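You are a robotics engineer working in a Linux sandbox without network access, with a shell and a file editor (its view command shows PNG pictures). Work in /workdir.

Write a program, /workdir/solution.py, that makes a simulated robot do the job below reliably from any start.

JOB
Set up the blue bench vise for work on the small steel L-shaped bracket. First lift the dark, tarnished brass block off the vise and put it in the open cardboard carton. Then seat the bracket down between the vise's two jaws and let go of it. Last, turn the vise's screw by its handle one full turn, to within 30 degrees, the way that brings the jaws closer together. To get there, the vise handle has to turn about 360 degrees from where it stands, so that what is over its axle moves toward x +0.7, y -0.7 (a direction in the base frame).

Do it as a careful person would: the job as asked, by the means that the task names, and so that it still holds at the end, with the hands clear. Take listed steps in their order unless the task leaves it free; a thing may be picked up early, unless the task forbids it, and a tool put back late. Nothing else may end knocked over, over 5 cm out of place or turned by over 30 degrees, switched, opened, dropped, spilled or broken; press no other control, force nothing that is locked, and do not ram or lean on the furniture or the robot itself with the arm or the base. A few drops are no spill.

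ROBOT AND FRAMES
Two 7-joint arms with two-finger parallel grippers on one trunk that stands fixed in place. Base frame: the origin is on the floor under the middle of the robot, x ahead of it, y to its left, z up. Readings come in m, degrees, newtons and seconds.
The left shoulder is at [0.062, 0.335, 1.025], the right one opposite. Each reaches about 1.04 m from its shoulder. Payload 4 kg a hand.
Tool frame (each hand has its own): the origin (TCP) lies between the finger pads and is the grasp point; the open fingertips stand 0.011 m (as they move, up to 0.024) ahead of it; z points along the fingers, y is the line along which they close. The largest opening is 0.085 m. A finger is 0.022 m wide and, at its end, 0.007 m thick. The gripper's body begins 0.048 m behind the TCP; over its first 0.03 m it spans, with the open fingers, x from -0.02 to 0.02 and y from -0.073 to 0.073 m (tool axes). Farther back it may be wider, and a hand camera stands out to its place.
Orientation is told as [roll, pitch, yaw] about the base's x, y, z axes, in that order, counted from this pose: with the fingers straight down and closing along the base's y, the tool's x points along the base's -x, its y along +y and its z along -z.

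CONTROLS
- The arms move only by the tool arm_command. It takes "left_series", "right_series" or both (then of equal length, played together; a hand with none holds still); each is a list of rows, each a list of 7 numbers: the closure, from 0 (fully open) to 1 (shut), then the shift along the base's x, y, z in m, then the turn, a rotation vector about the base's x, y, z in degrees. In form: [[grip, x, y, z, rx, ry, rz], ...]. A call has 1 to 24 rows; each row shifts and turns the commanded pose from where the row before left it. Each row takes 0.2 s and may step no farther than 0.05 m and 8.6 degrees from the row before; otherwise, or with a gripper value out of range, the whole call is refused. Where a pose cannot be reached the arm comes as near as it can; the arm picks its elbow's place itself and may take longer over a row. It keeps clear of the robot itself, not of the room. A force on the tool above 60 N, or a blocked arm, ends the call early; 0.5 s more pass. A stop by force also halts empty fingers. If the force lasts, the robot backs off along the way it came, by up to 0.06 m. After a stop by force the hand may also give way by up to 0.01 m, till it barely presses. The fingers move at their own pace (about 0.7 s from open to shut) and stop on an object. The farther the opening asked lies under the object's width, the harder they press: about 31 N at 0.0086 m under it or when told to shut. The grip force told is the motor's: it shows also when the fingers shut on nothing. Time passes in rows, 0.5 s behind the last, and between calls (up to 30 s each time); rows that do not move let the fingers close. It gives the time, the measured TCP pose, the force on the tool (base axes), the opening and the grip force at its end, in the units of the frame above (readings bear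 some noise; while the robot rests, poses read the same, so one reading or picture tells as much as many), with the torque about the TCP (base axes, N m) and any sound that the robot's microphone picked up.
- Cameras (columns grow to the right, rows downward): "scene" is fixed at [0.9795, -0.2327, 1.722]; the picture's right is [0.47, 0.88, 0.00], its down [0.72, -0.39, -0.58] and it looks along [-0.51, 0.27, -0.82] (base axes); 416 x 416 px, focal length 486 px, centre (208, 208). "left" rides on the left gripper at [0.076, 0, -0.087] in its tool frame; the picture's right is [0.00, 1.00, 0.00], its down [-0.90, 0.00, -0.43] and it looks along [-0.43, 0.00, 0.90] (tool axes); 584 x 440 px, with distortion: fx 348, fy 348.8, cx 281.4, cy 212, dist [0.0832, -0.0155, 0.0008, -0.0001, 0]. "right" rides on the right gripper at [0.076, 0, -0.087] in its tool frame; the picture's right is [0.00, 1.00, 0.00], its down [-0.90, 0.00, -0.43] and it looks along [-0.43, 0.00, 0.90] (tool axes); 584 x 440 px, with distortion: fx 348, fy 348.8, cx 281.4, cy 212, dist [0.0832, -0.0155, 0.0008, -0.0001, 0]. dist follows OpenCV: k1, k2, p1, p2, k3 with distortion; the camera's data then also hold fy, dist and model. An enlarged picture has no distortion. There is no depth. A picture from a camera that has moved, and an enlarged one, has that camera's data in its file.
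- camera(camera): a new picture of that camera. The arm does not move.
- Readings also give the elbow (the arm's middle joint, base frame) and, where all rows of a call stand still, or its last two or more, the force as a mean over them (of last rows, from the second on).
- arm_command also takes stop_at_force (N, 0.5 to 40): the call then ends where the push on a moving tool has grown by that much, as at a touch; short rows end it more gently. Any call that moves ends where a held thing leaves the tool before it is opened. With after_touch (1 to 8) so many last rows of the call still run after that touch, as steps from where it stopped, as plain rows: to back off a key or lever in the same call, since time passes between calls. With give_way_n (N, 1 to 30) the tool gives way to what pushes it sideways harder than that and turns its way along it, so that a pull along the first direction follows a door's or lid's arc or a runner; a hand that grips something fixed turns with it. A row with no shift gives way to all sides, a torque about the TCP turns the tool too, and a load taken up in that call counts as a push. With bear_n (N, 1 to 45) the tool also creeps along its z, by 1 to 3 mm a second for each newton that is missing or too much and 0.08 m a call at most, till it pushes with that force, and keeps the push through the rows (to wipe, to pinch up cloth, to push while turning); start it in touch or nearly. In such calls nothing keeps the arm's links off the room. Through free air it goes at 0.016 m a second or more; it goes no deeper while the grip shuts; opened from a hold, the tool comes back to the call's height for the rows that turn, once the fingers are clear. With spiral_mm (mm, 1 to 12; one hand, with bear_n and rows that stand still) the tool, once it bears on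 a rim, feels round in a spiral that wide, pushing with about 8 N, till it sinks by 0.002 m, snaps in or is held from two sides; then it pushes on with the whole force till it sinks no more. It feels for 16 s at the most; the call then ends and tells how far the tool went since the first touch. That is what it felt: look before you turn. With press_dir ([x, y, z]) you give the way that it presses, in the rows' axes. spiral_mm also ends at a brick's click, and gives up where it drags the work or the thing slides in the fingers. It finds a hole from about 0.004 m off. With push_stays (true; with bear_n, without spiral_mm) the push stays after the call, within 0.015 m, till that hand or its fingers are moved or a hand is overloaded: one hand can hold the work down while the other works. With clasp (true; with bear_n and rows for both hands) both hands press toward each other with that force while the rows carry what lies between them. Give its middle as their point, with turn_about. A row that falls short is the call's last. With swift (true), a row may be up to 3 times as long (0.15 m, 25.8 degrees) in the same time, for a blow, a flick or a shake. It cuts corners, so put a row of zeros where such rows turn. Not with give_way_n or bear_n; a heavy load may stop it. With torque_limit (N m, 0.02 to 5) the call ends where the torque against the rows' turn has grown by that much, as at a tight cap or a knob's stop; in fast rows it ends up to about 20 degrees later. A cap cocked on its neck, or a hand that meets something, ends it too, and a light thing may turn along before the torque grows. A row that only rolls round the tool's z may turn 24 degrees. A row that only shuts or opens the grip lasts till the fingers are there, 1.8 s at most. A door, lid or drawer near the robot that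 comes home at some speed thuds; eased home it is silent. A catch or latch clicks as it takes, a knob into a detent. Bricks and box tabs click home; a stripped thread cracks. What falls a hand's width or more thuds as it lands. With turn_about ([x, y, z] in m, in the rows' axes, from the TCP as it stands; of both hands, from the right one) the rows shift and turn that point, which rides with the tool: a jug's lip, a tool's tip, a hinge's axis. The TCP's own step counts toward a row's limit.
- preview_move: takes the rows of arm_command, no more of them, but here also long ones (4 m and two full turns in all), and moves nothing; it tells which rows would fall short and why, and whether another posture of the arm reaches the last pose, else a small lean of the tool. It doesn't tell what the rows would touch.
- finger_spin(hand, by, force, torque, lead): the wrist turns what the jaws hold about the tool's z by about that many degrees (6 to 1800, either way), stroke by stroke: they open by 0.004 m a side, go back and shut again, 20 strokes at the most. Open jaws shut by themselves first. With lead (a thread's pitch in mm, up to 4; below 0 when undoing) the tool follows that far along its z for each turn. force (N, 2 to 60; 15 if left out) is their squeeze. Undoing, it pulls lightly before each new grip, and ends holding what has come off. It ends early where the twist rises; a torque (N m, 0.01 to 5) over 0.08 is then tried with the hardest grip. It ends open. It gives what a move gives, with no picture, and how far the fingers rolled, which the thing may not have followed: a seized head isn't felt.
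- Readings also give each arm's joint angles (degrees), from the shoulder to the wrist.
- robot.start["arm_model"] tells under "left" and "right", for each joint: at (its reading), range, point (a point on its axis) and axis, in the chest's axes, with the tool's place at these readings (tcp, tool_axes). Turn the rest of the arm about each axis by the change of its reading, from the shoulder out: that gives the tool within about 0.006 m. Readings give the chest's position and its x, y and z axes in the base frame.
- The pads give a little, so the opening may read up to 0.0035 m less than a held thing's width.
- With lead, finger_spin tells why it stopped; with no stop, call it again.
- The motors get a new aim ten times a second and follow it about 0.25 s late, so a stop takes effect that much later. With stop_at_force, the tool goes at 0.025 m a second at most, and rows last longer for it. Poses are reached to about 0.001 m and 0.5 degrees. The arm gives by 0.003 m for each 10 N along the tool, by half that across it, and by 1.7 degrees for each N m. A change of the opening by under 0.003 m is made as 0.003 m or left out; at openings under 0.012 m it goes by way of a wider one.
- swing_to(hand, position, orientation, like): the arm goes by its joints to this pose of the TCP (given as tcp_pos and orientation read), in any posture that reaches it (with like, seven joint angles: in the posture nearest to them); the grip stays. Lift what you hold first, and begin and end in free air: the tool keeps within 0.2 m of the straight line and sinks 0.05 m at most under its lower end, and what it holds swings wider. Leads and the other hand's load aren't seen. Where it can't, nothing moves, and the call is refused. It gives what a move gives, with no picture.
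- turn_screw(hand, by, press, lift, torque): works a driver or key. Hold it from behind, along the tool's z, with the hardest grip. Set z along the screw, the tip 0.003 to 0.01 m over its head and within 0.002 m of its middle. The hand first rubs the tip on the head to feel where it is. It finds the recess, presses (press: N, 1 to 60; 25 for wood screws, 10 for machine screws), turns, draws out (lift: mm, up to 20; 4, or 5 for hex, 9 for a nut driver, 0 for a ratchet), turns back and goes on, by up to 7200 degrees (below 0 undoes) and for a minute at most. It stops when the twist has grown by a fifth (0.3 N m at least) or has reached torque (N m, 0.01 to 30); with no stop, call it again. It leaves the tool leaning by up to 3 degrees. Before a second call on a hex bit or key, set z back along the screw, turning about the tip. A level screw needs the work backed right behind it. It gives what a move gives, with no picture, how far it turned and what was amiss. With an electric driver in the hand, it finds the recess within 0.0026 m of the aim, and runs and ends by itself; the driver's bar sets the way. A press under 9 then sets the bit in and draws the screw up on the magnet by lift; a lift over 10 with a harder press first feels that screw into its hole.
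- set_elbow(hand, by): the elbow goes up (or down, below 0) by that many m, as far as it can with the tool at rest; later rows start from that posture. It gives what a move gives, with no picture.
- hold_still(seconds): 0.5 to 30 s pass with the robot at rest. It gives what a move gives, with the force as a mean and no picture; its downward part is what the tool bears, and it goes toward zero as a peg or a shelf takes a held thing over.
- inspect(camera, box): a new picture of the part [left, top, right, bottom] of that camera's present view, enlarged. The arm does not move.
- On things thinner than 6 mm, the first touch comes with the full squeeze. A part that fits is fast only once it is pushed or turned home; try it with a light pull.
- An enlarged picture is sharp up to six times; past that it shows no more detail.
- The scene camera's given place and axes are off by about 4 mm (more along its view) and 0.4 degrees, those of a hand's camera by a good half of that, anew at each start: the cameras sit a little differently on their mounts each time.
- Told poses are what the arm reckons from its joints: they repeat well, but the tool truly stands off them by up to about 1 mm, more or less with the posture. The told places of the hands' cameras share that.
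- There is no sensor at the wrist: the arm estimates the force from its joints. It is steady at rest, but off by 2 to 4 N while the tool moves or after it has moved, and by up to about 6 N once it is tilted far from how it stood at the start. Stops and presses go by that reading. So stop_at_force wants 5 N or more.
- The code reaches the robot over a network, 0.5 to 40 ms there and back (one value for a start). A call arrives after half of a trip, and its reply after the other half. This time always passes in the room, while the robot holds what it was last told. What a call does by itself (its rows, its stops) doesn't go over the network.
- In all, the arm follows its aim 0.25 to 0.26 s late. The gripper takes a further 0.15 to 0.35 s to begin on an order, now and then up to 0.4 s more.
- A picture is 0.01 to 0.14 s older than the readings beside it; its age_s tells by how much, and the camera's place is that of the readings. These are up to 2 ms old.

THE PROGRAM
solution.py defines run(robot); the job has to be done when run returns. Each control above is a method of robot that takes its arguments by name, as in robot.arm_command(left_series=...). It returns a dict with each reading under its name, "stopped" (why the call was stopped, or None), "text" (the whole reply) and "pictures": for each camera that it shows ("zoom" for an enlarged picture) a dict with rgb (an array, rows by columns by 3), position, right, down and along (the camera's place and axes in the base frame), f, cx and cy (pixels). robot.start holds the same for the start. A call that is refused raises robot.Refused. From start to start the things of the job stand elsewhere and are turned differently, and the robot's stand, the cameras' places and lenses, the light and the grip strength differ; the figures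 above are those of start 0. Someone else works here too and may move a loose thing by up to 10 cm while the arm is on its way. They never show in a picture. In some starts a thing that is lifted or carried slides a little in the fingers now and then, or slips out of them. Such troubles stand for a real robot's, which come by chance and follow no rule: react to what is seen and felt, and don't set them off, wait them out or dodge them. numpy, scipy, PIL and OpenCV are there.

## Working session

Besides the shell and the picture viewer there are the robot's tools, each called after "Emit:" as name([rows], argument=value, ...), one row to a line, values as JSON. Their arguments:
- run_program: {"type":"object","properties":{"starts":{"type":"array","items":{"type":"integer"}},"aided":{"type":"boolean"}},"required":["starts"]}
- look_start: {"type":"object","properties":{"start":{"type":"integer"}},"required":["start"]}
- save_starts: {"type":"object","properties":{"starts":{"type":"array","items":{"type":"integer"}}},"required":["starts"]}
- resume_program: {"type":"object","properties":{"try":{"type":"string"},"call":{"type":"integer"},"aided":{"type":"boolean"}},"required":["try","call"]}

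Start 0 reads:
time: 0.0
left_tcp_pos: [0.3477, 0.143, 1.1901]
left_orientation: [0.0, 0.0, -0.1]
left_wrist_force: [0.0, 0.0, 0.0]
left_torque: [0.0, 0.0, 0.0]
left_gripper_width: 0.0851
left_finger_force: 0.0
left_joint angles: [21.4, 5.1, -13.0, 74.9, 1.1, 100.2, 146.0]
left_elbow: [0.0949, 0.322, 1.4441]
right_tcp_pos: [0.35, -0.1389, 1.2141]
right_orientation: [0.0, 0.0, -0.2]
right_wrist_force: [0.0, 0.0, 0.0]
right_torque: [0.0, 0.0, 0.0]
right_gripper_width: 0.0851
right_finger_force: 0.1
right_joint angles: [29.7, 6.0, -4.1, 69.2, 0.4, 104.8, 146.2]
right_elbow: [0.1011, -0.3129, 1.443]
chest position: [0.0, -0.0, 1.0249]
chest axes: [[1.0, -0.0002, 0.0], [0.0002, 1.0, 0.0], [0.0, 0.0, 1.0]]
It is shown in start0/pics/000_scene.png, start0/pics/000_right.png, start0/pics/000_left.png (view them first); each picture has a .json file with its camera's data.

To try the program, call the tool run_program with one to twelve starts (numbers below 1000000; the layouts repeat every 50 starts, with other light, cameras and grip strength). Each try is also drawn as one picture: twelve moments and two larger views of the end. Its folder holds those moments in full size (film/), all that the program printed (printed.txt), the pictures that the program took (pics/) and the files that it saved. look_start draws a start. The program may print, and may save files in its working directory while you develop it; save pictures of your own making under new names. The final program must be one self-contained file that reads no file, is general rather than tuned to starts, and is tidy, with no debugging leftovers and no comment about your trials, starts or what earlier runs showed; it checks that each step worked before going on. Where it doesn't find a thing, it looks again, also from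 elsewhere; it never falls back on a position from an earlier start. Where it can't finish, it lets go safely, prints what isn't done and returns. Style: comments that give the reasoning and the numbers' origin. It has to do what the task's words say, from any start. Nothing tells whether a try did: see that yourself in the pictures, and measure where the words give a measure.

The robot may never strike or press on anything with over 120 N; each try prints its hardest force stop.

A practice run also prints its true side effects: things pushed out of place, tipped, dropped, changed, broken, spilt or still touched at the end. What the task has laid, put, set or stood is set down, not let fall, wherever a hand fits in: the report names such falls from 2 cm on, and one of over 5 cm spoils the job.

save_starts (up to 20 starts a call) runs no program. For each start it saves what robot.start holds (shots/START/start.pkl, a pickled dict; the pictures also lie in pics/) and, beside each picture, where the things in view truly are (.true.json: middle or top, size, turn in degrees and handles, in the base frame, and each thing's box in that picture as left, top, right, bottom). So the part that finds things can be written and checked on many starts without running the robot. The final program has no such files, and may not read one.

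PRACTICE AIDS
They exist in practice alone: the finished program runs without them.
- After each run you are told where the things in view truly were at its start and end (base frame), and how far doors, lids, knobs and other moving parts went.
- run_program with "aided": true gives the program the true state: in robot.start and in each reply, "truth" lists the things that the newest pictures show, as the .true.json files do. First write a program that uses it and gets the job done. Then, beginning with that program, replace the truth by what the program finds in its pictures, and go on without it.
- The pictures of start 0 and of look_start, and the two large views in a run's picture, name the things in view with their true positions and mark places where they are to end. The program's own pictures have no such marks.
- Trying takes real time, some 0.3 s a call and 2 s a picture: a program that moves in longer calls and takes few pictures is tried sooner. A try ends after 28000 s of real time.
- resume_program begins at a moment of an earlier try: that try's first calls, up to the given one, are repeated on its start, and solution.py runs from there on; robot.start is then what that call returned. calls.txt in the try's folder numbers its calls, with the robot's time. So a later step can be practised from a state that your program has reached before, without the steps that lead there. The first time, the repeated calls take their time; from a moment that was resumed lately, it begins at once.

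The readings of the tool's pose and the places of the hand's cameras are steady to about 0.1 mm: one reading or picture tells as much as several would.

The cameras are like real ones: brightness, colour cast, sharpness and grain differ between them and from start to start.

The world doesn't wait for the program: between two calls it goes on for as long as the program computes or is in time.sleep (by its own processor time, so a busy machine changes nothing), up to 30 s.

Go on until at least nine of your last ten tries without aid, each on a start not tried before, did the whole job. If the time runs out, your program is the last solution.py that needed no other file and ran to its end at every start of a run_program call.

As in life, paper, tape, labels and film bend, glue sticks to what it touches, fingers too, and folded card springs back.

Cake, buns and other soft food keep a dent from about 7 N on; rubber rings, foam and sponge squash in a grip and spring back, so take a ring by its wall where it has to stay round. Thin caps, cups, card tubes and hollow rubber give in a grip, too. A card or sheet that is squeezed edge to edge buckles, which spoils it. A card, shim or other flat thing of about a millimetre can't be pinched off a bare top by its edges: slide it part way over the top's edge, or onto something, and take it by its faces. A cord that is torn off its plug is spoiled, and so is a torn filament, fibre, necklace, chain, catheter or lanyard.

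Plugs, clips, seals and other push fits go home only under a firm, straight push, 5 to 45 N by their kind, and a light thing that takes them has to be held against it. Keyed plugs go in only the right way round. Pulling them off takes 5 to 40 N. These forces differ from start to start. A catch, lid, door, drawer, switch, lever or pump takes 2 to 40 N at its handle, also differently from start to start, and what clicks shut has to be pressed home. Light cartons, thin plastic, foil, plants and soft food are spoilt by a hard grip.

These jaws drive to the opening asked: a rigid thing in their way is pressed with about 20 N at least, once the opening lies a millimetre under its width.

```bash
cd /workdir; ls -laR . | head -50; for f in start0/pics/*.json; do echo $f; cat $f; echo; done; nproc; free -g; python3 -V; pip list 2>/dev/null
```

```text
.:
total 16
drwxr-xr-x  4 agent agent 4096 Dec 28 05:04 .
drwxr-xr-x 22 root  root  4096 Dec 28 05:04 ..
drwxr-xr-x  2 agent agent 4096 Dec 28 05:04 pics
drwxr-xr-x  3 agent agent 4096 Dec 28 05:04 start0

./pics:
total 8
drwxr-xr-x 2 agent agent 4096 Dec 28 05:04 .
drwxr-xr-x 4 agent agent 4096 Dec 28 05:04 ..

./start0:
total 12
drwxr-xr-x 3 agent agent 4096 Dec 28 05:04 .
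drwxr-xr-x 4 agent agent 4096 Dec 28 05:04 ..
drwxr-xr-x 2 agent agent 4096 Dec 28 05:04 pics

./start0/pics:
total 1028
drwxr-xr-x 2 agent agent   4096 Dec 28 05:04 .
drwxr-xr-x 3 agent agent   4096 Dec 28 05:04 ..
-rw-r--r-- 1 agent agent    271 Jan  1  1970 000_left.json
-rw-r--r-- 1 agent agent 364486 Jan  1  1970 000_left.png
-rw-r--r-- 1 agent agent    276 Jan  1  1970 000_right.json
-rw-r--r-- 1 agent agent 392727 Jan  1  1970 000_right.png
-rw-r--r-- 1 agent agent    197 Jan  1  1970 000_scene.json
-rw-r--r-- 1 agent agent 271376 Jan  1  1970 000_scene.png
start0/pics/000_left.json
{"position": [0.2728, 0.1434, 1.2772], "right": [0.0006, 1.0, -0.0015], "down": [0.9031, 0.0, 0.4295], "along": [0.4295, -0.0016, -0.9031], "f": 348.0, "cx": 281.4, "cy": 212.0, "fy": 348.8, "dist": [0.0832, -0.0155, 0.0008, -0.0001, 0], "model": "radial", "age_s": 0.03}
start0/pics/000_right.json
{"position": [0.2739, -0.1395, 1.3011], "right": [0.0028, 1.0, -0.0008], "down": [0.9028, -0.0022, 0.4301], "along": [0.4301, -0.002, -0.9028], "f": 348.0, "cx": 281.4, "cy": 212.0, "fy": 348.8, "dist": [0.0832, -0.0155, 0.0008, -0.0001, 0], "model": "radial", "age_s": 0.026}
start0/pics/000_scene.json
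{"position": [0.9795, -0.2327, 1.722], "right": [0.4709, 0.8822, 0.0], "down": [0.7213, -0.3851, -0.5757], "along": [-0.5079, 0.2711, -0.8177], "f": 486.1, "cx": 208.0, "cy": 208.0, "age_s": 0.054}
2
               total        used        free      shared  buff/cache   available
Mem:               3           0           3           0           0           3
Swap:              0           0           0
Python 3.13.15
```

View /workdir/start0/pics/000_scene.png

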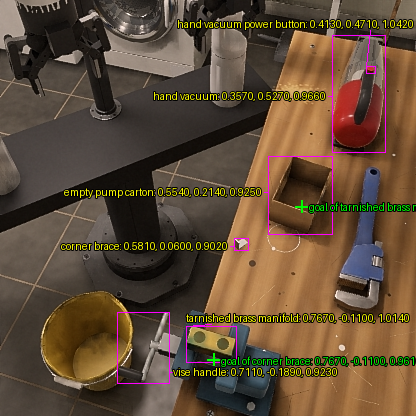

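View /workdir/start0/pics/000_right.png

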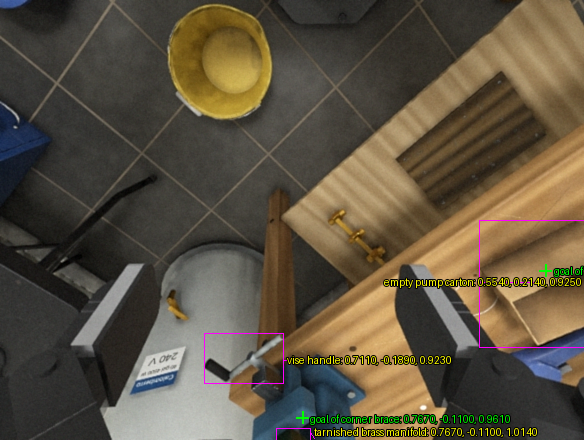

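View /workdir/start0/pics/000_left.png

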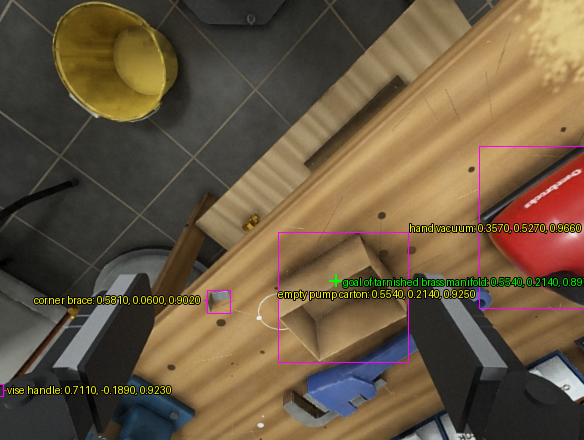

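Emit:
save_starts(starts=[0,1,2,3,4,5,6,7,8,9,10,11,12,13,14,15,16,17,18,19])

```text
shots/0: start.pkl, pics/000_scene.true.json, pics/000_right.true.json, pics/000_left.true.json
shots/1: start.pkl, pics/000_scene.true.json, pics/000_right.true.json, pics/000_left.true.json
shots/2: start.pkl, pics/000_scene.true.json, pics/000_right.true.json, pics/000_left.true.json
shots/3: start.pkl, pics/000_scene.true.json, pics/000_right.true.json, pics/000_left.true.json
shots/4: start.pkl, pics/000_scene.true.json, pics/000_right.true.json, pics/000_left.true.json
shots/5: start.pkl, pics/000_scene.true.json, pics/000_right.true.json, pics/000_left.true.json
shots/6: start.pkl, pics/000_scene.true.json, pics/000_right.true.json, pics/000_left.true.json
shots/7: start.pkl, pics/000_scene.true.json, pics/000_right.true.json, pics/000_left.true.json
shots/8: start.pkl, pics/000_scene.true.json, pics/000_right.true.json, pics/000_left.true.json
shots/9: start.pkl, pics/000_scene.true.json, pics/000_right.true.json, pics/000_left.true.json
shots/10: start.pkl, pics/000_scene.true.json, pics/000_right.true.json, pics/000_left.true.json
shots/11: start.pkl, pics/000_scene.true.json, pics/000_right.true.json, pics/000_left.true.json
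shots/12: start.pkl, pics/000_scene.true.json, pics/000_right.true.json, pics/000_left.true.json
shots/13: start.pkl, pics/000_scene.true.json, pics/000_right.true.json, pics/000_left.true.json
shots/14: start.pkl, pics/000_scene.true.json, pics/000_right.true.json, pics/000_left.true.json
shots/15: start.pkl, pics/000_scene.true.json, pics/000_right.true.json, pics/000_left.true.json
shots/16: start.pkl, pics/000_scene.true.json, pics/000_right.true.json, pics/000_left.true.json
shots/17: start.pkl, pics/000_scene.true.json, pics/000_right.true.json, pics/000_left.true.json
shots/18: start.pkl, pics/000_scene.true.json, pics/000_right.true.json, pics/000_left.true.json
shots/19: start.pkl, pics/000_scene.true.json, pics/000_right.true.json, pics/000_left.true.json
```

```bash
cd /workdir; ls shots/0/pics; for f in shots/0/pics/*.true.json; do echo $f; cat $f; echo; done; python3 -c "
import pickle,numpy as np
d=pickle.load(open('shots/0/start.pkl','rb'))
for k,v in d.items():
    if k=='pictures':
        for c,p in v.items(): print(c,{a:(b if a!='rgb' else b.shape) for a,b in p.items()})
    else: print(k,repr(v))
import cv2,scipy; print(cv2.__version__,scipy.__version__,np.__version__)
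"
```

```text
000_left.json
000_left.png
000_left.true.json
000_right.json
000_right.png
000_right.true.json
000_scene.json
000_scene.png
000_scene.true.json
shots/0/pics/000_left.true.json
{"time_s": 0.0, "things": [{"name": "tarnished brass manifold", "centre": [0.767, -0.11, 1.014], "size": [0.07, 0.028, 0.028], "yaw": 45.0, "tilt": 0, "foot_top_z": [1.0, 1.028]}, {"name": "empty pump carton", "centre": [0.554, 0.214, 0.925], "size": [0.125, 0.085, 0.07], "yaw": 127.0, "tilt": 0, "foot_top_z": [0.89, 0.96], "box": [278, 232, 408, 362]}, {"name": "corner brace", "centre": [0.581, 0.06, 0.902], "size": [0.014, 0.025, 0.025], "yaw": -170.0, "tilt": 0, "foot_top_z": [0.89, 0.915], "box": [207, 290, 230, 313]}, {"name": "vise jaws", "top": [0.767, -0.11, 0.961], "size": [0.06, 0.036], "yaw": -45.0}, {"name": "vise handle", "centre": [0.711, -0.189, 0.923], "handles": [[0.718, -0.237, 0.923]], "moves": "turns", "axis": [0.71, 0.71, 0.0], "pivot": [0.711, -0.166, 0.923], "now": 0.0, "shut_open": [0.0, 2880.0], "box": [-10, 384, 3, 396]}, {"name": "hand vacuum power button", "centre": [0.413, 0.471, 1.042], "handles": [[0.413, 0.471, 1.044]], "moves": "slides", "axis": [0.01, -0.01, -1.0], "now": -0.0, "shut_open": [0.0, 0.002]}, {"name": "hand vacuum", "centre": [0.357, 0.527, 0.966], "size": [0.381, 0.104, 0.154], "yaw": -45.0, "tilt": 1, "foot_top_z": [0.886, 1.046], "handles": [[0.444, 0.44, 1.028]], "box": [479, 146, 590, 308]}]}
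shots/0/pics/000_right.true.json
{"time_s": 0.0, "things": [{"name": "tarnished brass manifold", "centre": [0.767, -0.11, 1.014], "size": [0.07, 0.028, 0.028], "yaw": 45.0, "tilt": 0, "foot_top_z": [1.0, 1.028], "box": [276, 428, 310, 442]}, {"name": "empty pump carton", "centre": [0.554, 0.214, 0.925], "size": [0.125, 0.085, 0.07], "yaw": 127.0, "tilt": 0, "foot_top_z": [0.89, 0.96], "box": [479, 220, 591, 347]}, {"name": "corner brace", "centre": [0.581, 0.06, 0.902], "size": [0.014, 0.025, 0.025], "yaw": -170.0, "tilt": 0, "foot_top_z": [0.89, 0.915]}, {"name": "vise jaws", "top": [0.767, -0.11, 0.961], "size": [0.06, 0.036], "yaw": -45.0}, {"name": "vise handle", "centre": [0.711, -0.189, 0.923], "handles": [[0.718, -0.237, 0.923]], "moves": "turns", "axis": [0.71, 0.71, 0.0], "pivot": [0.711, -0.166, 0.923], "now": 0.0, "shut_open": [0.0, 2880.0], "box": [204, 333, 283, 383]}, {"name": "hand vacuum power button", "centre": [0.413, 0.471, 1.042], "handles": [[0.413, 0.471, 1.044]], "moves": "slides", "axis": [0.01, -0.01, -1.0], "now": -0.0, "shut_open": [0.0, 0.002]}, {"name": "hand vacuum", "centre": [0.357, 0.527, 0.966], "size": [0.381, 0.104, 0.154], "yaw": -45.0, "tilt": 1, "foot_top_z": [0.886, 1.046], "handles": [[0.444, 0.44, 1.028]]}]}
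shots/0/pics/000_scene.true.json
{"time_s": 0.0, "things": [{"name": "tarnished brass manifold", "centre": [0.767, -0.11, 1.014], "size": [0.07, 0.028, 0.028], "yaw": 45.0, "tilt": 0, "foot_top_z": [1.0, 1.028], "box": [186, 326, 236, 362]}, {"name": "empty pump carton", "centre": [0.554, 0.214, 0.925], "size": [0.125, 0.085, 0.07], "yaw": 127.0, "tilt": 0, "foot_top_z": [0.89, 0.96], "box": [268, 156, 332, 234]}, {"name": "corner brace", "centre": [0.581, 0.06, 0.902], "size": [0.014, 0.025, 0.025], "yaw": -170.0, "tilt": 0, "foot_top_z": [0.89, 0.915], "box": [234, 238, 248, 250]}, {"name": "vise jaws", "top": [0.767, -0.11, 0.961], "size": [0.06, 0.036], "yaw": -45.0}, {"name": "vise handle", "centre": [0.711, -0.189, 0.923], "handles": [[0.718, -0.237, 0.923]], "moves": "turns", "axis": [0.71, 0.71, 0.0], "pivot": [0.711, -0.166, 0.923], "now": 0.0, "shut_open": [0.0, 2880.0], "box": [117, 312, 169, 383]}, {"name": "hand vacuum power button", "centre": [0.413, 0.471, 1.042], "handles": [[0.413, 0.471, 1.044]], "moves": "slides", "axis": [0.01, -0.01, -1.0], "now": -0.0, "shut_open": [0.0, 0.002], "box": [366, 66, 375, 73]}, {"name": "hand vacuum", "centre": [0.357, 0.527, 0.966], "size": [0.381, 0.104, 0.154], "yaw": -45.0, "tilt": 1, "foot_top_z": [0.886, 1.046], "handles": [[0.444, 0.44, 1.028]], "box": [332, 35, 385, 152]}]}
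stopped None
text 'time: 0.0\nleft_tcp_pos: [0.3477, 0.143, 1.1901]\nleft_orientation: [0.0, 0.0, -0.1]\nleft_wrist_force: [0.0, 0.0, 0.0]\nleft_torque: [0.0, 0.0, 0.0]\nleft_gripper_width: 0.0851\nleft_finger_force: 0.0\nleft_joint angles: [21.4, 5.1, -13.0, 74.9, 1.1, 100.2, 146.0]\nleft_elbow: [0.0949, 0.322, 1.4441]\nright_tcp_pos: [0.35, -0.1389, 1.2141]\nright_orientation: [0.0, 0.0, -0.2]\nright_wrist_force: [0.0, 0.0, 0.0]\nright_torque: [0.0, 0.0, 0.0]\nright_gripper_width: 0.0851\nright_finger_force: 0.1\nright_joint angles: [29.7, 6.0, -4.1, 69.2, 0.4, 104.8, 146.2]\nright_elbow: [0.1011, -0.3129, 1.443]\nchest position: [0.0, -0.0, 1.0249]\nchest axes: [[1.0, -0.0002, 0.0], [0.0002, 1.0, 0.0], [0.0, 0.0, 1.0]]'
time 0.0
left_tcp_pos [0.3477, 0.143, 1.1901]
left_orientation [0.0, 0.0, -0.1]
left_wrist_force [0.0, 0.0, 0.0]
left_torque [0.0, 0.0, 0.0]
left_gripper_width 0.0851
left_finger_force 0.0
left_joint angles [21.4, 5.1, -13.0, 74.9, 1.1, 100.2, 146.0]
left_elbow [0.0949, 0.322, 1.4441]
right_tcp_pos [0.35, -0.1389, 1.2141]
right_orientation [0.0, 0.0, -0.2]
right_wrist_force [0.0, 0.0, 0.0]
right_torque [0.0, 0.0, 0.0]
right_gripper_width 0.0851
right_finger_force 0.1
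right_joint angles [29.7, 6.0, -4.1, 69.2, 0.4, 104.8, 146.2]
right_elbow [0.1011, -0.3129, 1.443]
chest position [0.0, -0.0, 1.0249]
chest axes [[1.0, -0.0002, 0.0], [0.0002, 1.0, 0.0], [0.0, 0.0, 1.0]]
scene {'position': array([ 0.9795, -0.2327,  1.722 ]), 'right': array([0.4709, 0.8822, 0.    ]), 'down': array([ 0.7213, -0.3851, -0.5757]), 'along': array([-0.5079,  0.2711, -0.8177]), 'f': 486.1, 'cx': 208.0, 'cy': 208.0, 'age_s': 0.054, 'rgb': (416, 416, 3)}
right {'position': array([ 0.2739, -0.1395,  1.3011]), 'right': array([ 2.8e-03,  1.0e+00, -8.0e-04]), 'down': array([ 0.9028, -0.0022,  0.4301]), 'along': array([ 0.4301, -0.002 , -0.9028]), 'f': 348.0, 'cx': 281.4, 'cy': 212.0, 'fy': 348.8, 'dist': array([ 0.0832, -0.0155,  0.0008, -0.0001,  0.    ]), 'model': 'radial', 'age_s': 0.026, 'rgb': (440, 584, 3)}
left {'position': array([0.2728, 0.1434, 1.2772]), 'right': array([ 6.0e-04,  1.0e+00, -1.5e-03]), 'down': array([0.9031, 0.    , 0.4295]), 'along': array([ 0.4295, -0.0016, -0.9031]), 'f': 348.0, 'cx': 281.4, 'cy': 212.0, 'fy': 348.8, 'dist': array([ 0.0832, -0.0155,  0.0008, -0.0001,  0.    ]), 'model': 'radial', 'age_s': 0.03, 'rgb': (440, 584, 3)}
arm_model {'left': {'at': [21.36, 5.05, -12.95, 74.92, 1.12, 100.15, 145.98], 'range': [[-175.0, 175.0], [-126.0, 126.0], [-175.0, 175.0], [2.0, 145.0], [-175.0, 175.0], [-117.0, 117.0], [-175.0, 175.0]], 'point': [[0.06, 0.33, -0.1284], [0.062, 0.335, 0.0], [0.0815, 0.3342, 0.2096], [0.0952, 0.3222, 0.4193], [0.2616, 0.202, 0.4561], [0.3479, 0.1435, 0.4748], [0.3477, 0.1433, 0.3073]], 'axis': [[0.0, 0.0, -1.0], [0.3642, 0.9313, 0.0], [0.082, -0.0321, 0.9961], [0.5628, 0.8263, -0.0197], [0.8155, -0.5512, 0.1763], [0.5601, 0.8284, -0.0005], [-0.0003, -0.0004, -1.0]], 'slides': [False, False, False, False, False,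 False, False], 'tcp': [0.3477, 0.1432, 0.1653], 'tool_axes': [[-1.0, 0.0007, 0.0003], [0.0007, 1.0, -0.0004], [-0.0003, -0.0004, -1.0]]}, 'right': {'at': [29.66, 6.02, -4.14, 69.16, 0.44, 104.8, 146.18], 'range': [[-175.0, 175.0], [-126.0, 126.0], [-175.0, 175.0], [2.0, 145.0], [-175.0, 175.0], [-117.0, 117.0], [-175.0, 175.0]], 'point': [[0.06, -0.33, -0.1284], [0.0627, -0.3347, 0.0], [0.085, -0.3293, 0.2092], [0.1006, -0.3131, 0.4185], [0.2648, -0.1961, 0.4719], [0.3499, -0.1392, 0.499], [0.3499, -0.139, 0.3316]], 'axis': [[0.0, 0.0, 1.0], [-0.4948, 0.869, 0.0], [-0.0911, -0.0519, -0.9945], [-0.5559, 0.8312, 0.0076], [-0.8046, -0.5357, -0.256], [-0.5542, 0.8324, 0.0001], [-0.0004, -0.0004, 1.0]], 'slides': [False, False, False, False, False, False, False], 'tcp': [0.35, -0.139, 0.1895], 'tool_axes': [[-1.0, 0.0029, -0.0004], [0.0029, 1.0, 0.0004], [0.0004, 0.0004, -1.0]]}}
4.12.0 1.16.1 2.3.5
```

Emit:
save_starts(starts=[20,21,22,23,24,25,26,27,28,29,30,31,32,33,34])

```text
shots/20: start.pkl, pics/000_scene.true.json, pics/000_right.true.json, pics/000_left.true.json
shots/21: start.pkl, pics/000_scene.true.json, pics/000_right.true.json, pics/000_left.true.json
shots/22: start.pkl, pics/000_scene.true.json, pics/000_right.true.json, pics/000_left.true.json
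shots/23: start.pkl, pics/000_scene.true.json, pics/000_right.true.json, pics/000_left.true.json
shots/24: start.pkl, pics/000_scene.true.json, pics/000_right.true.json, pics/000_left.true.json
shots/25: start.pkl, pics/000_scene.true.json, pics/000_right.true.json, pics/000_left.true.json
shots/26: start.pkl, pics/000_scene.true.json, pics/000_right.true.json, pics/000_left.true.json
shots/27: start.pkl, pics/000_scene.true.json, pics/000_right.true.json, pics/000_left.true.json
shots/28: start.pkl, pics/000_scene.true.json, pics/000_right.true.json, pics/000_left.true.json
shots/29: start.pkl, pics/000_scene.true.json, pics/000_right.true.json, pics/000_left.true.json
shots/30: start.pkl, pics/000_scene.true.json, pics/000_right.true.json, pics/000_left.true.json
shots/31: start.pkl, pics/000_scene.true.json, pics/000_right.true.json, pics/000_left.true.json
shots/32: start.pkl, pics/000_scene.true.json, pics/000_right.true.json, pics/000_left.true.json
shots/33: start.pkl, pics/000_scene.true.json, pics/000_right.true.json, pics/000_left.true.json
shots/34: start.pkl, pics/000_scene.true.json, pics/000_right.true.json, pics/000_left.true.json
```

```bash
cd /workdir; mkdir -p dev; cat > dev/summ.py <<'E'
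import json,pickle,glob,numpy as np,sys
for s in sorted(int(p.split('/')[1]) for p in glob.glob('shots/*')):
    t=json.load(open(f'shots/{s}/pics/000_scene.true.json'))['things']
    d=pickle.load(open(f'shots/{s}/start.pkl','rb'))
    print(s,'cam',d['pictures']['scene']['position'],round(d['pictures']['scene']['f']),'L',d['left_tcp_pos'],'R',d['right_tcp_pos'], d['chest position'])
    for x in t:
        n=x['name']
        if 'vacuum' in n: continue
        print('    ',n,{k:v for k,v in x.items() if k not in('name','moves','shut_open')})
E
python3 dev/summ.py | head -130
```

```text
0 cam [ 0.9795 -0.2327  1.722 ] 486 L [0.3477, 0.143, 1.1901] R [0.35, -0.1389, 1.2141] [0.0, -0.0, 1.0249]
     tarnished brass manifold {'centre': [0.767, -0.11, 1.014], 'size': [0.07, 0.028, 0.028], 'yaw': 45.0, 'tilt': 0, 'foot_top_z': [1.0, 1.028], 'box': [186, 326, 236, 362]}
     empty pump carton {'centre': [0.554, 0.214, 0.925], 'size': [0.125, 0.085, 0.07], 'yaw': 127.0, 'tilt': 0, 'foot_top_z': [0.89, 0.96], 'box': [268, 156, 332, 234]}
     corner brace {'centre': [0.581, 0.06, 0.902], 'size': [0.014, 0.025, 0.025], 'yaw': -170.0, 'tilt': 0, 'foot_top_z': [0.89, 0.915], 'box': [234, 238, 248, 250]}
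     vise jaws {'top': [0.767, -0.11, 0.961], 'size': [0.06, 0.036], 'yaw': -45.0}
     vise handle {'centre': [0.711, -0.189, 0.923], 'handles': [[0.718, -0.237, 0.923]], 'axis': [0.71, 0.71, 0.0], 'pivot': [0.711, -0.166, 0.923], 'now': 0.0, 'box': [117, 312, 169, 383]}
1 cam [1.0503 0.4418 1.7552] 436 L [0.3244, 0.4358, 1.19] R [0.3729, 0.0502, 1.1903] [-0.0001, 0.0001, 1.0248]
     tarnished brass manifold {'centre': [0.67, 0.515, 1.014], 'size': [0.07, 0.028, 0.028], 'yaw': 90.0, 'tilt': 0, 'foot_top_z': [1.0, 1.028], 'box': [244, 294, 284, 317]}
     empty pump carton {'centre': [0.525, 0.509, 0.925], 'size': [0.125, 0.085, 0.07], 'yaw': 174.0, 'tilt': 0, 'foot_top_z': [0.89, 0.96], 'box': [234, 230, 281, 296]}
     corner brace {'centre': [0.648, 0.663, 0.902], 'size': [0.014, 0.025, 0.025], 'yaw': 75.0, 'tilt': 0, 'foot_top_z': [0.89, 0.915], 'box': [325, 317, 336, 335]}
     vise jaws {'top': [0.67, 0.515, 0.961], 'size': [0.06, 0.036], 'yaw': 0.0}
     vise handle {'centre': [0.686, 0.419, 0.923], 'handles': [[0.725, 0.39, 0.923]], 'axis': [0.0, 1.0, 0.0], 'pivot': [0.67, 0.435, 0.923], 'now': 0.0, 'box': [187, 295, 217, 353]}
     vise jaw {'centre': [0.67, 0.481, 0.963], 'axis': [0.0, 1.0, 0.0], 'now': 0.0, 'box': [235, 285, 253, 340]}
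     pipe wrench {'centre': [0.33, 0.735, 0.905], 'size': [0.338, 0.079, 0.03], 'yaw': 0.0, 'tilt': 0, 'foot_top_z': [0.89, 0.92], 'handles': [[0.27, 0.733, 0.905]], 'box': [335, 159, 372, 267]}
2 cam [0.1832 0.6469 1.5355] 472 L [0.3497, 0.1386, 1.2193] R [0.3589, -0.1131, 1.1901] [-0.0, 0.0002, 1.0247]
     tarnished brass manifold {'centre': [0.767, -0.039, 1.014], 'size': [0.07, 0.028, 0.028], 'yaw': 45.0, 'tilt': 0, 'foot_top_z': [1.0, 1.028], 'box': [122, 182, 156, 203]}
     empty pump carton {'centre': [0.57, 0.267, 0.925], 'size': [0.125, 0.085, 0.07], 'yaw': -47.0, 'tilt': 0, 'foot_top_z': [0.89, 0.96], 'box': [94, 306, 155, 403]}
     corner brace {'centre': [0.66, 0.104, 0.902], 'size': [0.014, 0.025, 0.025], 'yaw': 49.0, 'tilt': 0, 'foot_top_z': [0.89, 0.915], 'box': [138, 284, 147, 295]}
     vise jaws {'top': [0.767, -0.039, 0.961], 'size': [0.06, 0.036], 'yaw': -45.0}
     vise handle {'centre': [0.711, -0.118, 0.923], 'handles': [[0.718, -0.166, 0.923]], 'axis': [0.71, 0.71, 0.0], 'pivot': [0.711, -0.096, 0.923], 'now': 0.0, 'box': [164, 203, 197, 237]}
     vise jaw {'centre': [0.743, -0.063, 0.963], 'axis': [0.71, 0.71, 0.0], 'now': 0.0, 'box': [147, 186, 165, 235]}
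3 cam [1.0419 0.1552 1.5787] 384 L [0.3244, 0.4356, 1.1897] R [0.3756, 0.02, 1.2237] [-0.0002, -0.0001, 1.0248]
     tarnished brass manifold {'centre': [0.62, 0.515, 1.014], 'size': [0.07, 0.028, 0.028], 'yaw': 90.0, 'tilt': 0, 'foot_top_z': [1.0, 1.028], 'box': [311, 277, 353, 303]}
     empty pump carton {'centre': [0.206, 0.536, 0.925], 'size': [0.125, 0.085, 0.07], 'yaw': 32.0, 'tilt': 0, 'foot_top_z': [0.89, 0.96], 'box': [235, 180, 288, 229]}
     corner brace {'centre': [0.429, 0.57, 0.902], 'size': [0.014, 0.025, 0.025], 'yaw': -24.0, 'tilt': 0, 'foot_top_z': [0.89, 0.915], 'box': [299, 254, 311, 265]}
     vise jaws {'top': [0.62, 0.515, 0.961], 'size': [0.06, 0.036], 'yaw': 0.0}
     vise handle {'centre': [0.636, 0.419, 0.923], 'handles': [[0.675, 0.39, 0.923]], 'axis': [0.0, 1.0, 0.0], 'pivot': [0.62, 0.435, 0.923], 'now': 0.0, 'box': [266, 305, 303, 363]}
     vise jaw {'centre': [0.62, 0.481, 0.963], 'axis': [0.0, 1.0, 0.0], 'now': 0.0, 'box': [296, 280, 333, 337]}
     pipe wrench {'centre': [0.28, 0.735, 0.905], 'size': [0.338, 0.079, 0.03], 'yaw': 0.0, 'tilt': 0, 'foot_top_z': [0.89, 0.92], 'handles': [[0.22, 0.733, 0.905]], 'box': [304, 182, 375, 255]}
4 cam [ 1.0821 -0.2643  1.636 ] 405 L [0.3589, 0.113, 1.215] R [0.3451, -0.1494, 1.1898] [0.0001, 0.0001, 1.0247]
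     tarnished brass manifold {'centre': [0.767, -0.11, 1.014], 'size': [0.07, 0.028, 0.028], 'yaw': 45.0, 'tilt': 0, 'foot_top_z': [1.0, 1.028], 'box': [173, 325, 217, 358]}
     empty pump carton {'centre': [0.378, 0.298, 0.925], 'size': [0.125, 0.085, 0.07], 'yaw': -137.0, 'tilt': 0, 'foot_top_z': [0.89, 0.96], 'box': [233, 159, 285, 204]}
     corner brace {'centre': [0.85, 0.066, 0.902], 'size': [0.014, 0.025, 0.025], 'yaw': -77.0, 'tilt': 0, 'foot_top_z': [0.89, 0.915], 'box': [292, 361, 308, 375]}
     vise jaws {'top': [0.767, -0.11, 0.961], 'size': [0.06, 0.036], 'yaw': -45.0}
     vise handle {'centre': [0.711, -0.189, 0.923], 'handles': [[0.718, -0.237, 0.923]], 'axis': [0.71, 0.71, 0.0], 'pivot': [0.711, -0.166, 0.923], 'now': 0.0, 'box': [111, 325, 160, 386]}
5 cam [0.3038 0.7572 1.5369] 436 L [0.3334, 0.1743, 1.1897] R [0.3569, -0.1199, 1.1899] [-0.0001, -0.0002, 1.0248]
     tarnished brass manifold {'centre': [0.838, -0.039, 1.014], 'size': [0.07, 0.028, 0.028], 'yaw': 45.0, 'tilt': 0, 'foot_top_z': [1.0, 1.028], 'box': [97, 166, 129, 186]}
     empty pump carton {'centre': [0.564, 0.325, 0.925], 'size': [0.125, 0.085, 0.07], 'yaw': 59.0, 'tilt': 0, 'foot_top_z': [0.89, 0.96], 'box': [105, 300, 196, 395]}
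     corner brace {'centre': [0.744, 0.178, 0.902], 'size': [0.014, 0.025, 0.025], 'yaw': 97.0, 'tilt': 0, 'foot_top_z': [0.89, 0.915], 'box': [100, 270, 114, 283]}
     vise jaws {'top': [0.838, -0.039, 0.961], 'size': [0.06, 0.036], 'yaw': -45.0}
     vise handle {'centre': [0.781, -0.118, 0.923], 'handles': [[0.788, -0.166, 0.923]], 'axis': [0.71, 0.71, 0.0], 'pivot': [0.781, -0.096, 0.923], 'now': 0.0, 'box': [137, 182, 163, 211]}
6 cam [ 1.0584 -0.2146  1.6823] 460 L [0.3543, 0.1247, 1.1904] R [0.3497, -0.1383, 1.213] [-0.0001, 0.0001, 1.0249]
     tarnished brass manifold {'centre': [0.803, -0.074, 1.014], 'size': [0.07, 0.028, 0.028], 'yaw': 45.0, 'tilt': 0, 'foot_top_z': [1.0, 1.028], 'box': [198, 324, 247, 361]}
     empty pump carton {'centre': [0.646, 0.183, 0.925], 'size': [0.125, 0.085, 0.07], 'yaw': -174.0, 'tilt': 0, 'foot_top_z': [0.89, 0.96], 'box': [263, 203, 340, 283]}
     corner brace {'centre': [0.723, 0.06, 0.902], 'size': [0.014, 0.025, 0.025], 'yaw': 156.0, 'tilt': 0, 'foot_top_z': [0.89, 0.915], 'box': [258, 296, 272, 308]}
     vise jaws {'top': [0.803, -0.074, 0.961], 'size': [0.06, 0.036], 'yaw': -45.0}
     vise handle {'centre': [0.746, -0.153, 0.923], 'handles': [[0.753, -0.202, 0.923]], 'axis': [0.71, 0.71, 0.0], 'pivot': [0.746, -0.131, 0.923], 'now': 0.0, 'box': [129, 315, 182, 381]}
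7 cam [ 1.0522 -0.3766  1.5789] 473 L [0.3516, 0.1337, 1.1904] R [0.3313, -0.1785, 1.1898] [-0.0001, -0.0001, 1.0247]
     tarnished brass manifold {'centre': [0.767, -0.11, 1.014], 'size': [0.07, 0.028, 0.028], 'yaw': 45.0, 'tilt': 0, 'foot_top_z': [1.0, 1.028], 'box': [235, 317, 288, 353]}
     empty pump carton {'centre': [0.595, 0.129, 0.925], 'size': [0.125, 0.085, 0.07], 'yaw': 67.0, 'tilt': 0, 'foot_top_z': [0.89, 0.96], 'box': [264, 211, 343, 274]}
     corner brace {'centre': [0.688, 0.08, 0.902], 'size': [0.014, 0.025, 0.025], 'yaw': 41.0, 'tilt': 0, 'foot_top_z': [0.89, 0.915], 'box': [308, 281, 319, 302]}
     vise jaws {'top': [0.767, -0.11, 0.961], 'size': [0.06, 0.036], 'yaw': -45.0}
     vise handle {'centre': [0.711, -0.189, 0.923], 'handles': [[0.718, -0.237, 0.923]], 'axis': [0.71, 0.71, 0.0], 'pivot': [0.711, -0.166, 0.923], 'now': 0.0, 'box': [158, 324, 222, 396]}
8 cam [0.9896 0.7687 1.6505] 414 L [0.3385, 0.4248, 1.2319] R [0.4585, 0.0353, 1.1902] [-0.0001, 0.0001, 1.0247]
     tarnished brass manifold {'centre': [0.62, 0.515, 1.014], 'size': [0.07, 0.028, 0.028], 'yaw': 90.0, 'tilt': 0, 'foot_top_z': [1.0, 1.028], 'box': [191, 264, 231, 299]}
     empty pump carton {'centre': [0.261, 0.542, 0.925], 'size': [0.125, 0.085, 0.07], 'yaw': 114.0, 'tilt': 0, 'foot_top_z': [0.89, 0.96], 'box': [273, 184, 330, 234]}
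     corner brace {'centre': [0.724, 0.578, 0.902], 'size': [0.014, 0.025, 0.025], 'yaw': -99.0, 'tilt': 0, 'foot_top_z': [0.89, 0.915], 'box': [200, 367, 214, 382]}
     vise jaws {'top': [0.62, 0.515, 0.961], 'size': [0.06, 0.036], 'yaw': 0.0}
     vise handle {'centre': [0.636, 0.419, 0.923], 'handles': [[0.675, 0.39, 0.923]], 'axis': [0.0, 1.0, 0.0], 'pivot': [0.62, 0.435, 0.923], 'now': 0.0, 'box': [137, 264, 191, 307]}
     vise jaw {'centre': [0.62, 0.481, 0.963], 'axis': [0.0, 1.0, 0.0], 'now': 0.0, 'box': [175, 259, 216, 314]}
9 cam [ 1.0129 -0.2227  1.7586] 419 L [0.3432, 0.1541, 1.1901] R [0.3451, -0.1502, 1.1902] [0.0, 0.0001, 1.0248]
     tarnished brass manifold {'centre': [0.838, -0.11, 1.014], 'size': [0.07, 0.028, 0.028], 'yaw': 45.0, 'tilt': 0, 'foot_top_z': [1.0, 1.028], 'box': [196, 340, 239, 371]}
     empty pump carton {'centre': [0.627, 0.225, 0.925], 'size': [0.125, 0.085, 0.07], 'yaw': -101.0, 'tilt': 0, 'foot_top_z': [0.89, 0.96], 'box': [265, 191, 332, 248]}
     corner brace {'centre': [0.794, 0.077, 0.902], 'size': [0.014, 0.025, 0.025], 'yaw': -111.0, 'tilt': 0, 'foot_top_z': [0.89, 0.915], 'box': [278, 306, 289, 318]}
     vise handle {'centre': [0.781, -0.189, 0.923], 'handles': [[0.788, -0.237, 0.923]], 'axis': [0.71, 0.71, 0.0], 'pivot': [0.781, -0.166, 0.923], 'now': 0.0, 'box': [137, 324, 181, 386]}
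10 cam [ 1.089  -0.3022  1.5232] 459 L [0.3447, 0.151, 1.1895] R [0.347, -0.1458, 1.1902] [0.0001, -0.0001, 1.0247]
     tarnished brass manifold {'centre': [0.767, -0.039, 1.014], 'size': [0.07, 0.028, 0.028], 'yaw': 45.0, 'tilt': 0, 'foot_top_z': [1.0, 1.028], 'box': [227, 317, 281, 354]}
     empty pump carton {'centre': [0.518, 0.314, 0.925], 'size': [0.125, 0.085, 0.07], 'yaw': 58.0, 'tilt': 0, 'foot_top_z': [0.89, 0.96], 'box': [285, 192, 353, 241]}
     corner brace {'centre': [0.525, 0.186, 0.902], 'size': [0.014, 0.025, 0.025], 'yaw': 172.0, 'tilt': 0, 'foot_top_z': [0.89, 0.915], 'box': [264, 240, 278, 253]}
     vise jaws {'top': [0.767, -0.039, 0.961], 'size': [0.06, 0.036], 'yaw': -45.0}
     vise handle {'centre': [0.711, -0.118, 0.923], 'handles': [[0.718, -0.166, 0.923]], 'axis': [0.71, 0.71, 0.0], 'pivot': [0.711, -0.096, 0.923], 'now': 0.0, 'box': [147, 329, 212, 398]}
11 cam [0.12   0.5128 1.5312] 477 L [0.3623, 0.1003, 1.1901] R [0.3327, -0.175, 1.1901] [0.0, 0.0, 1.0248]
     tarnished brass manifold {'centre': [0.803, -0.145, 1.014], 'size': [0.07, 0.028, 0.028], 'yaw': 45.0, 'tilt': 0, 'foot_top_z': [1.0, 1.028], 'box': [150, 182, 182, 199]}
     empty pump carton {'centre': [0.569, 0.138, 0.925], 'size': [0.125, 0.085, 0.07], 'yaw': 173.0, 'tilt': 0, 'foot_top_z': [0.89, 0.96], 'box': [105, 297, 191, 393]}
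     corner brace {'centre': [0.742, 0.092, 0.902], 'size': [0.014, 0.025, 0.025], 'yaw': -63.0, 'tilt': 0, 'foot_top_z': [0.89, 0.915], 'box': [97, 286, 113, 302]}
     vise jaws {'top': [0.803, -0.145, 0.961], 'size': [0.06, 0.036], 'yaw': -45.0}
     vise handle {'centre': [0.746, -0.224, 0.923], 'handles': [[0.753, -0.272, 0.923]], 'axis': [0.71, 0.71, 0.0], 'pivot': [0.746, -0.202, 0.923], 'now': 0.0, 'box': [189, 207, 225, 239]}
12 cam [ 0.8855 -0.4259  1.684 ] 483 L [0.3547, 0.1253, 1.1899] R [0.3856, -0.2518, 1.1897] [0.0001, -0.0, 1.0248]
     tarnished brass manifold {'centre': [0.767, -0.11, 1.014], 'size': [0.07, 0.028, 0.028], 'yaw': 45.0, 'tilt': 0, 'foot_top_z': [1.0, 1.028], 'box': [279, 327, 332, 353]}
     empty pump carton {'centre': [0.668, 0.091, 0.925], 'size': [0.125, 0.085, 0.07], 'yaw': 86.0, 'tilt': 0, 'foot_top_z': [0.89, 0.96], 'box': [280, 213, 364, 298]}
     corner brace {'centre': [0.757, 0.015, 0.902], 'size': [0.014, 0.025, 0.025], 'yaw': 53.0, 'tilt': 0, 'foot_top_z': [0.89, 0.915], 'box': [327, 306, 339, 326]}
     vise jaws {'top': [0.767, -0.11, 0.961], 'size': [0.06, 0.036], 'yaw': -45.0}
     vise handle {'centre': [0.711, -0.189, 0.923], 'handles': [[0.718, -0.237, 0.923]], 'axis': [0.71, 0.71, 0.0], 'pivot': [0.711, -0.166, 0.923], 'now': 0.0, 'box': [210, 329, 244, 406]}
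     vise jaw {'centre': [0.743, -0.134, 0.963], 'axis': [0.71, 0.71, 0.0], 'now': 0.0, 'box': [267, 315, 293, 386]}
13 cam [ 1.0164 -0.0645  1.7712] 404 L [0.3401, 0.1606, 1.2212] R [0.3473, -0.1452, 1.2323] [0.0002, 0.0001, 1.0247]
     tarnished brass manifold {'centre': [0.803, -0.074, 1.014], 'size': [0.07, 0.028, 0.028], 'yaw': 45.0, 'tilt': 0, 'foot_top_z': [1.0, 1.028], 'box': [157, 339, 197, 376]}
     empty pump carton {'centre': [0.47, 0.267, 0.925], 'size': [0.125, 0.085, 0.07], 'yaw': -29.0, 'tilt': 0, 'foot_top_z': [0.89, 0.96], 'box': [265, 177, 311, 238]}
     corner brace {'centre': [0.735, 0.183, 0.902], 'size': [0.014, 0.025, 0.025], 'yaw': 71.0, 'tilt': 0, 'foot_top_z': [0.89, 0.915], 'box': [286, 307, 294, 322]}
     vise jaws {'top': [0.803, -0.074, 0.961], 'size': [0.06, 0.036], 'yaw': -45.0}
     vise handle {'centre': [0.746, -0.153, 0.923], 'handles': [[0.753, -0.202, 0.923]], 'axis': [0.71, 0.71, 0.0], 'pivot': [0.746, -0.131, 0.923], 'now': 0.0, 'box': [106, 319, 160, 370]}
14 cam [ 0.5355 -0.9885  1.6101] 463 L [0.3708, -0.0647, 1.1902] R [0.3013, -0.4525, 1.1898] [0.0002, 0.0001, 1.0247]
     tarnished brass manifold {'centre': [0.665, -0.47, 1.014], 'size': [0.07, 0.028, 0.028], 'yaw': 0.0, 'tilt': 0, 'foot_top_z': [1.0, 1.028], 'box': [254, 262, 298, 285]}
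     empty pump carton {'centre': [0.708, -0.28, 0.925], 'size': [0.125, 0.085, 0.07], 'yaw': -62.0, 'tilt': 0, 'foot_top_z': [0.89, 0.96], 'box': [246, 197, 317, 262]}
     corner brace {'centre': [0.755, -0.557, 0.902], 'size': [0.014, 0.025, 0.025], 'yaw': 170.0, 'tilt': 0, 'foot_top_z': [0.89, 0.915], 'box': [323, 352, 334, 366]}
     vise jaws {'top': [0.665, -0.47, 0.961], 'size': [0.06, 0.036], 'yaw': -90.0}
     vise handle {'centre': [0.569, -0.486, 0.923], 'handles': [[0.54, -0.525, 0.923]], 'axis': [1.0, 0.0, 0.0], 'pivot': [0.585, -0.47, 0.923], 'now': 0.0, 'box': [193, 280, 244, 338]}
     vise jaw {'centre': [0.631, -0.47, 0.963], 'axis': [1.0, 0.0, 0.0], 'now': 0.0, 'box': [244, 258, 266, 322]}
15 cam [0.4772 0.3547 1.6719] 572 L [0.3761, -0.0057, 1.2302] R [0.163, -0.6574, 1.1893] [-0.0, 0.0, 1.0248]
     tarnished brass manifold {'centre': [0.565, -0.62, 1.014], 'size': [0.07, 0.028, 0.028], 'yaw': 0.0, 'tilt': 0, 'foot_top_z': [1.0, 1.028], 'box': [201, 194, 236, 214]}
     empty pump carton {'centre': [0.674, -0.298, 0.925], 'size': [0.125, 0.085, 0.07], 'yaw': -87.0, 'tilt': 0, 'foot_top_z': [0.89, 0.96], 'box': [105, 307, 168, 393]}
     corner brace {'centre': [0.589, -0.545, 0.902], 'size': [0.014, 0.025, 0.025], 'yaw': -85.0, 'tilt': 0, 'foot_top_z': [0.89, 0.915], 'box': [198, 261, 210, 275]}
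     vise jaws {'top': [0.565, -0.62, 0.961], 'size': [0.06, 0.036], 'yaw': -90.0}
     vise handle {'centre': [0.469, -0.636, 0.923], 'handles': [[0.44, -0.675, 0.923]], 'axis': [1.0, 0.0, 0.0], 'pivot': [0.485, -0.62, 0.923], 'now': 0.0, 'box': [241, 223, 284, 261]}
     vise jaw {'centre': [0.531, -0.62, 0.963], 'axis': [1.0, 0.0, 0.0], 'now': 0.0, 'box': [227, 198, 243, 251]}
16 cam [0.0778 0.6509 1.5809] 461 L [0.338, 0.1655, 1.19] R [0.3397, -0.1607, 1.19] [0.0, 0.0001, 1.0247]
     tarnished brass manifold {'centre': [0.803, -0.074, 1.014], 'size': [0.07, 0.028, 0.028], 'yaw': 45.0, 'tilt': 0, 'foot_top_z': [1.0, 1.028], 'box': [113, 162, 143, 179]}
     empty pump carton {'centre': [0.528, 0.25, 0.925], 'size': [0.125, 0.085, 0.07], 'yaw': -134.0, 'tilt': 0, 'foot_top_z': [0.89, 0.96], 'box': [88, 291, 163, 361]}
     corner brace {'centre': [0.482, 0.308, 0.902], 'size': [0.014, 0.025, 0.025], 'yaw': 114.0, 'tilt': 0, 'foot_top_z': [0.89, 0.915], 'box': [116, 359, 132, 375]}
     vise jaws {'top': [0.803, -0.074, 0.961], 'size': [0.06, 0.036], 'yaw': -45.0}
     vise handle {'centre': [0.746, -0.153, 0.923], 'handles': [[0.753, -0.202, 0.923]], 'axis': [0.71, 0.71, 0.0], 'pivot': [0.746, -0.131, 0.923], 'now': 0.0, 'box': [150, 182, 182, 211]}
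17 cam [ 1.1678 -0.282   1.524 ] 457 L [0.3597, 0.1098, 1.2231] R [0.3442, -0.1515, 1.2193] [-0.0, 0.0001, 1.0249]
     tarnished brass manifold {'centre': [0.803, -0.074, 1.014], 'size': [0.07, 0.028, 0.028], 'yaw': 45.0, 'tilt': 0, 'foot_top_z': [1.0, 1.028], 'box': [188, 317, 241, 355]}
     empty pump carton {'centre': [0.517, 0.302, 0.925], 'size': [0.125, 0.085, 0.07], 'yaw': 28.0, 'tilt': 0, 'foot_top_z': [0.89, 0.96], 'box': [264, 182, 333, 242]}
     corner brace {'centre': [0.853, 0.112, 0.902], 'size': [0.014, 0.025, 0.025], 'yaw': 104.0, 'tilt': 0, 'foot_top_z': [0.89, 0.915], 'box': [320, 348, 337, 371]}
     vise jaws {'top': [0.803, -0.074, 0.961], 'size': [0.06, 0.036], 'yaw': -45.0}
     vise handle {'centre': [0.746, -0.153, 0.923], 'handles': [[0.753, -0.202, 0.923]], 'axis': [0.71, 0.71, 0.0], 'pivot': [0.746, -0.131, 0.923], 'now': 0.0, 'box': [112, 329, 172, 395]}
18 cam [0.2631 0.664  1.4941] 492 L [0.357, 0.1192, 1.1899] R [0.3386, -0.1639, 1.1899] [-0.0001, -0.0001, 1.0248]
     tarnished brass manifold {'centre': [0.732, -0.074, 1.014], 'size': [0.07, 0.028, 0.028], 'yaw': 45.0, 'tilt': 0, 'foot_top_z': [1.0, 1.028], 'box': [111, 192, 149, 216]}
     empty pump carton {'centre': [0.54, 0.189, 0.925], 'size': [0.125, 0.085, 0.07], 'yaw': 43.0, 'tilt': 0, 'foot_top_z': [0.89, 0.96], 'box': [109, 311, 205, 404]}
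     corner brace {'centre': [0.666, 0.179, 0.902], 'size': [0.014, 0.025, 0.025], 'yaw': -23.0, 'tilt': 0, 'foot_top_z': [0.89, 0.915], 'box': [83, 335, 102, 351]}
     vise jaws {'top': [0.732, -0.074, 0.961], 'size': [0.06, 0.036], 'yaw': -45.0}
     vise handle {'centre': [0.675, -0.153, 0.923], 'handles': [[0.682, -0.202, 0.923]], 'axis': [0.71, 0.71, 0.0], 'pivot': [0.675, -0.131, 0.923], 'now': 0.0, 'box': [158, 213, 189, 248]}
     vise jaw {'centre': [0.708, -0.098, 0.963], 'axis': [0.71, 0.71, 0.0], 'now': 0.0, 'box': [136, 200, 161, 249]}
19 cam [ 0.4657 -0.4609  1.7828] 520 L [0.3389, 0.1639, 1.2127] R [0.3292, -0.1819, 1.2325] [-0.0, -0.0001, 1.0248]
     tarnished brass manifold {'centre': [0.803, -0.074, 1.014], 'size': [0.07, 0.028, 0.028], 'yaw': 45.0, 'tilt': 0, 'foot_top_z': [1.0, 1.028], 'box': [314, 233, 345, 277]}
     empty pump carton {'centre': [0.647, 0.104, 0.925], 'size': [0.125, 0.085, 0.07], 'yaw': 61.0, 'tilt': 0, 'foot_top_z': [0.89, 0.96], 'box': [184, 188, 239, 265]}
     corner brace {'centre': [0.832, 0.114, 0.902], 'size': [0.014, 0.025, 0.025], 'yaw': 159.0, 'tilt': 0, 'foot_top_z': [0.89, 0.915], 'box': [289, 204, 298, 214]}
     vise handle {'centre': [0.746, -0.153, 0.923], 'handles': [[0.753, -0.202, 0.923]], 'axis': [0.71, 0.71, 0.0], 'pivot': [0.746, -0.131, 0.923], 'now': 0.0, 'box': [269, 307, 335, 361]}
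20 cam [ 1.0728 -0.2547  1.6483] 414 L [0.3429, 0.1545, 1.1898] R [0.3449, -0.1503, 1.1898] [-0.0001, 0.0, 1.0246]
     tarnished brass manifold {'centre': [0.803, -0.074, 1.014], 'size': [0.07, 0.028, 0.028], 'yaw': 45.0, 'tilt': 0, 'foot_top_z': [1.0, 1.028], 'box': [200, 327, 246, 361]}Traceback (most recent call last):
  File "/workdir/dev/summ.py", line 9, in <module>
    print('    ',n,{k:v for k,v in x.items() if k not in('name','moves','shut_open')})
    ~~~~~^^^^^^^^^^^^^^^^^^^^^^^^^^^^^^^^^^^^^^^^^^^^^^^^^^^^^^^^^^^^^^^^^^^^^^^^^^^^^
BrokenPipeError: [Errno 32] Broken pipe
```

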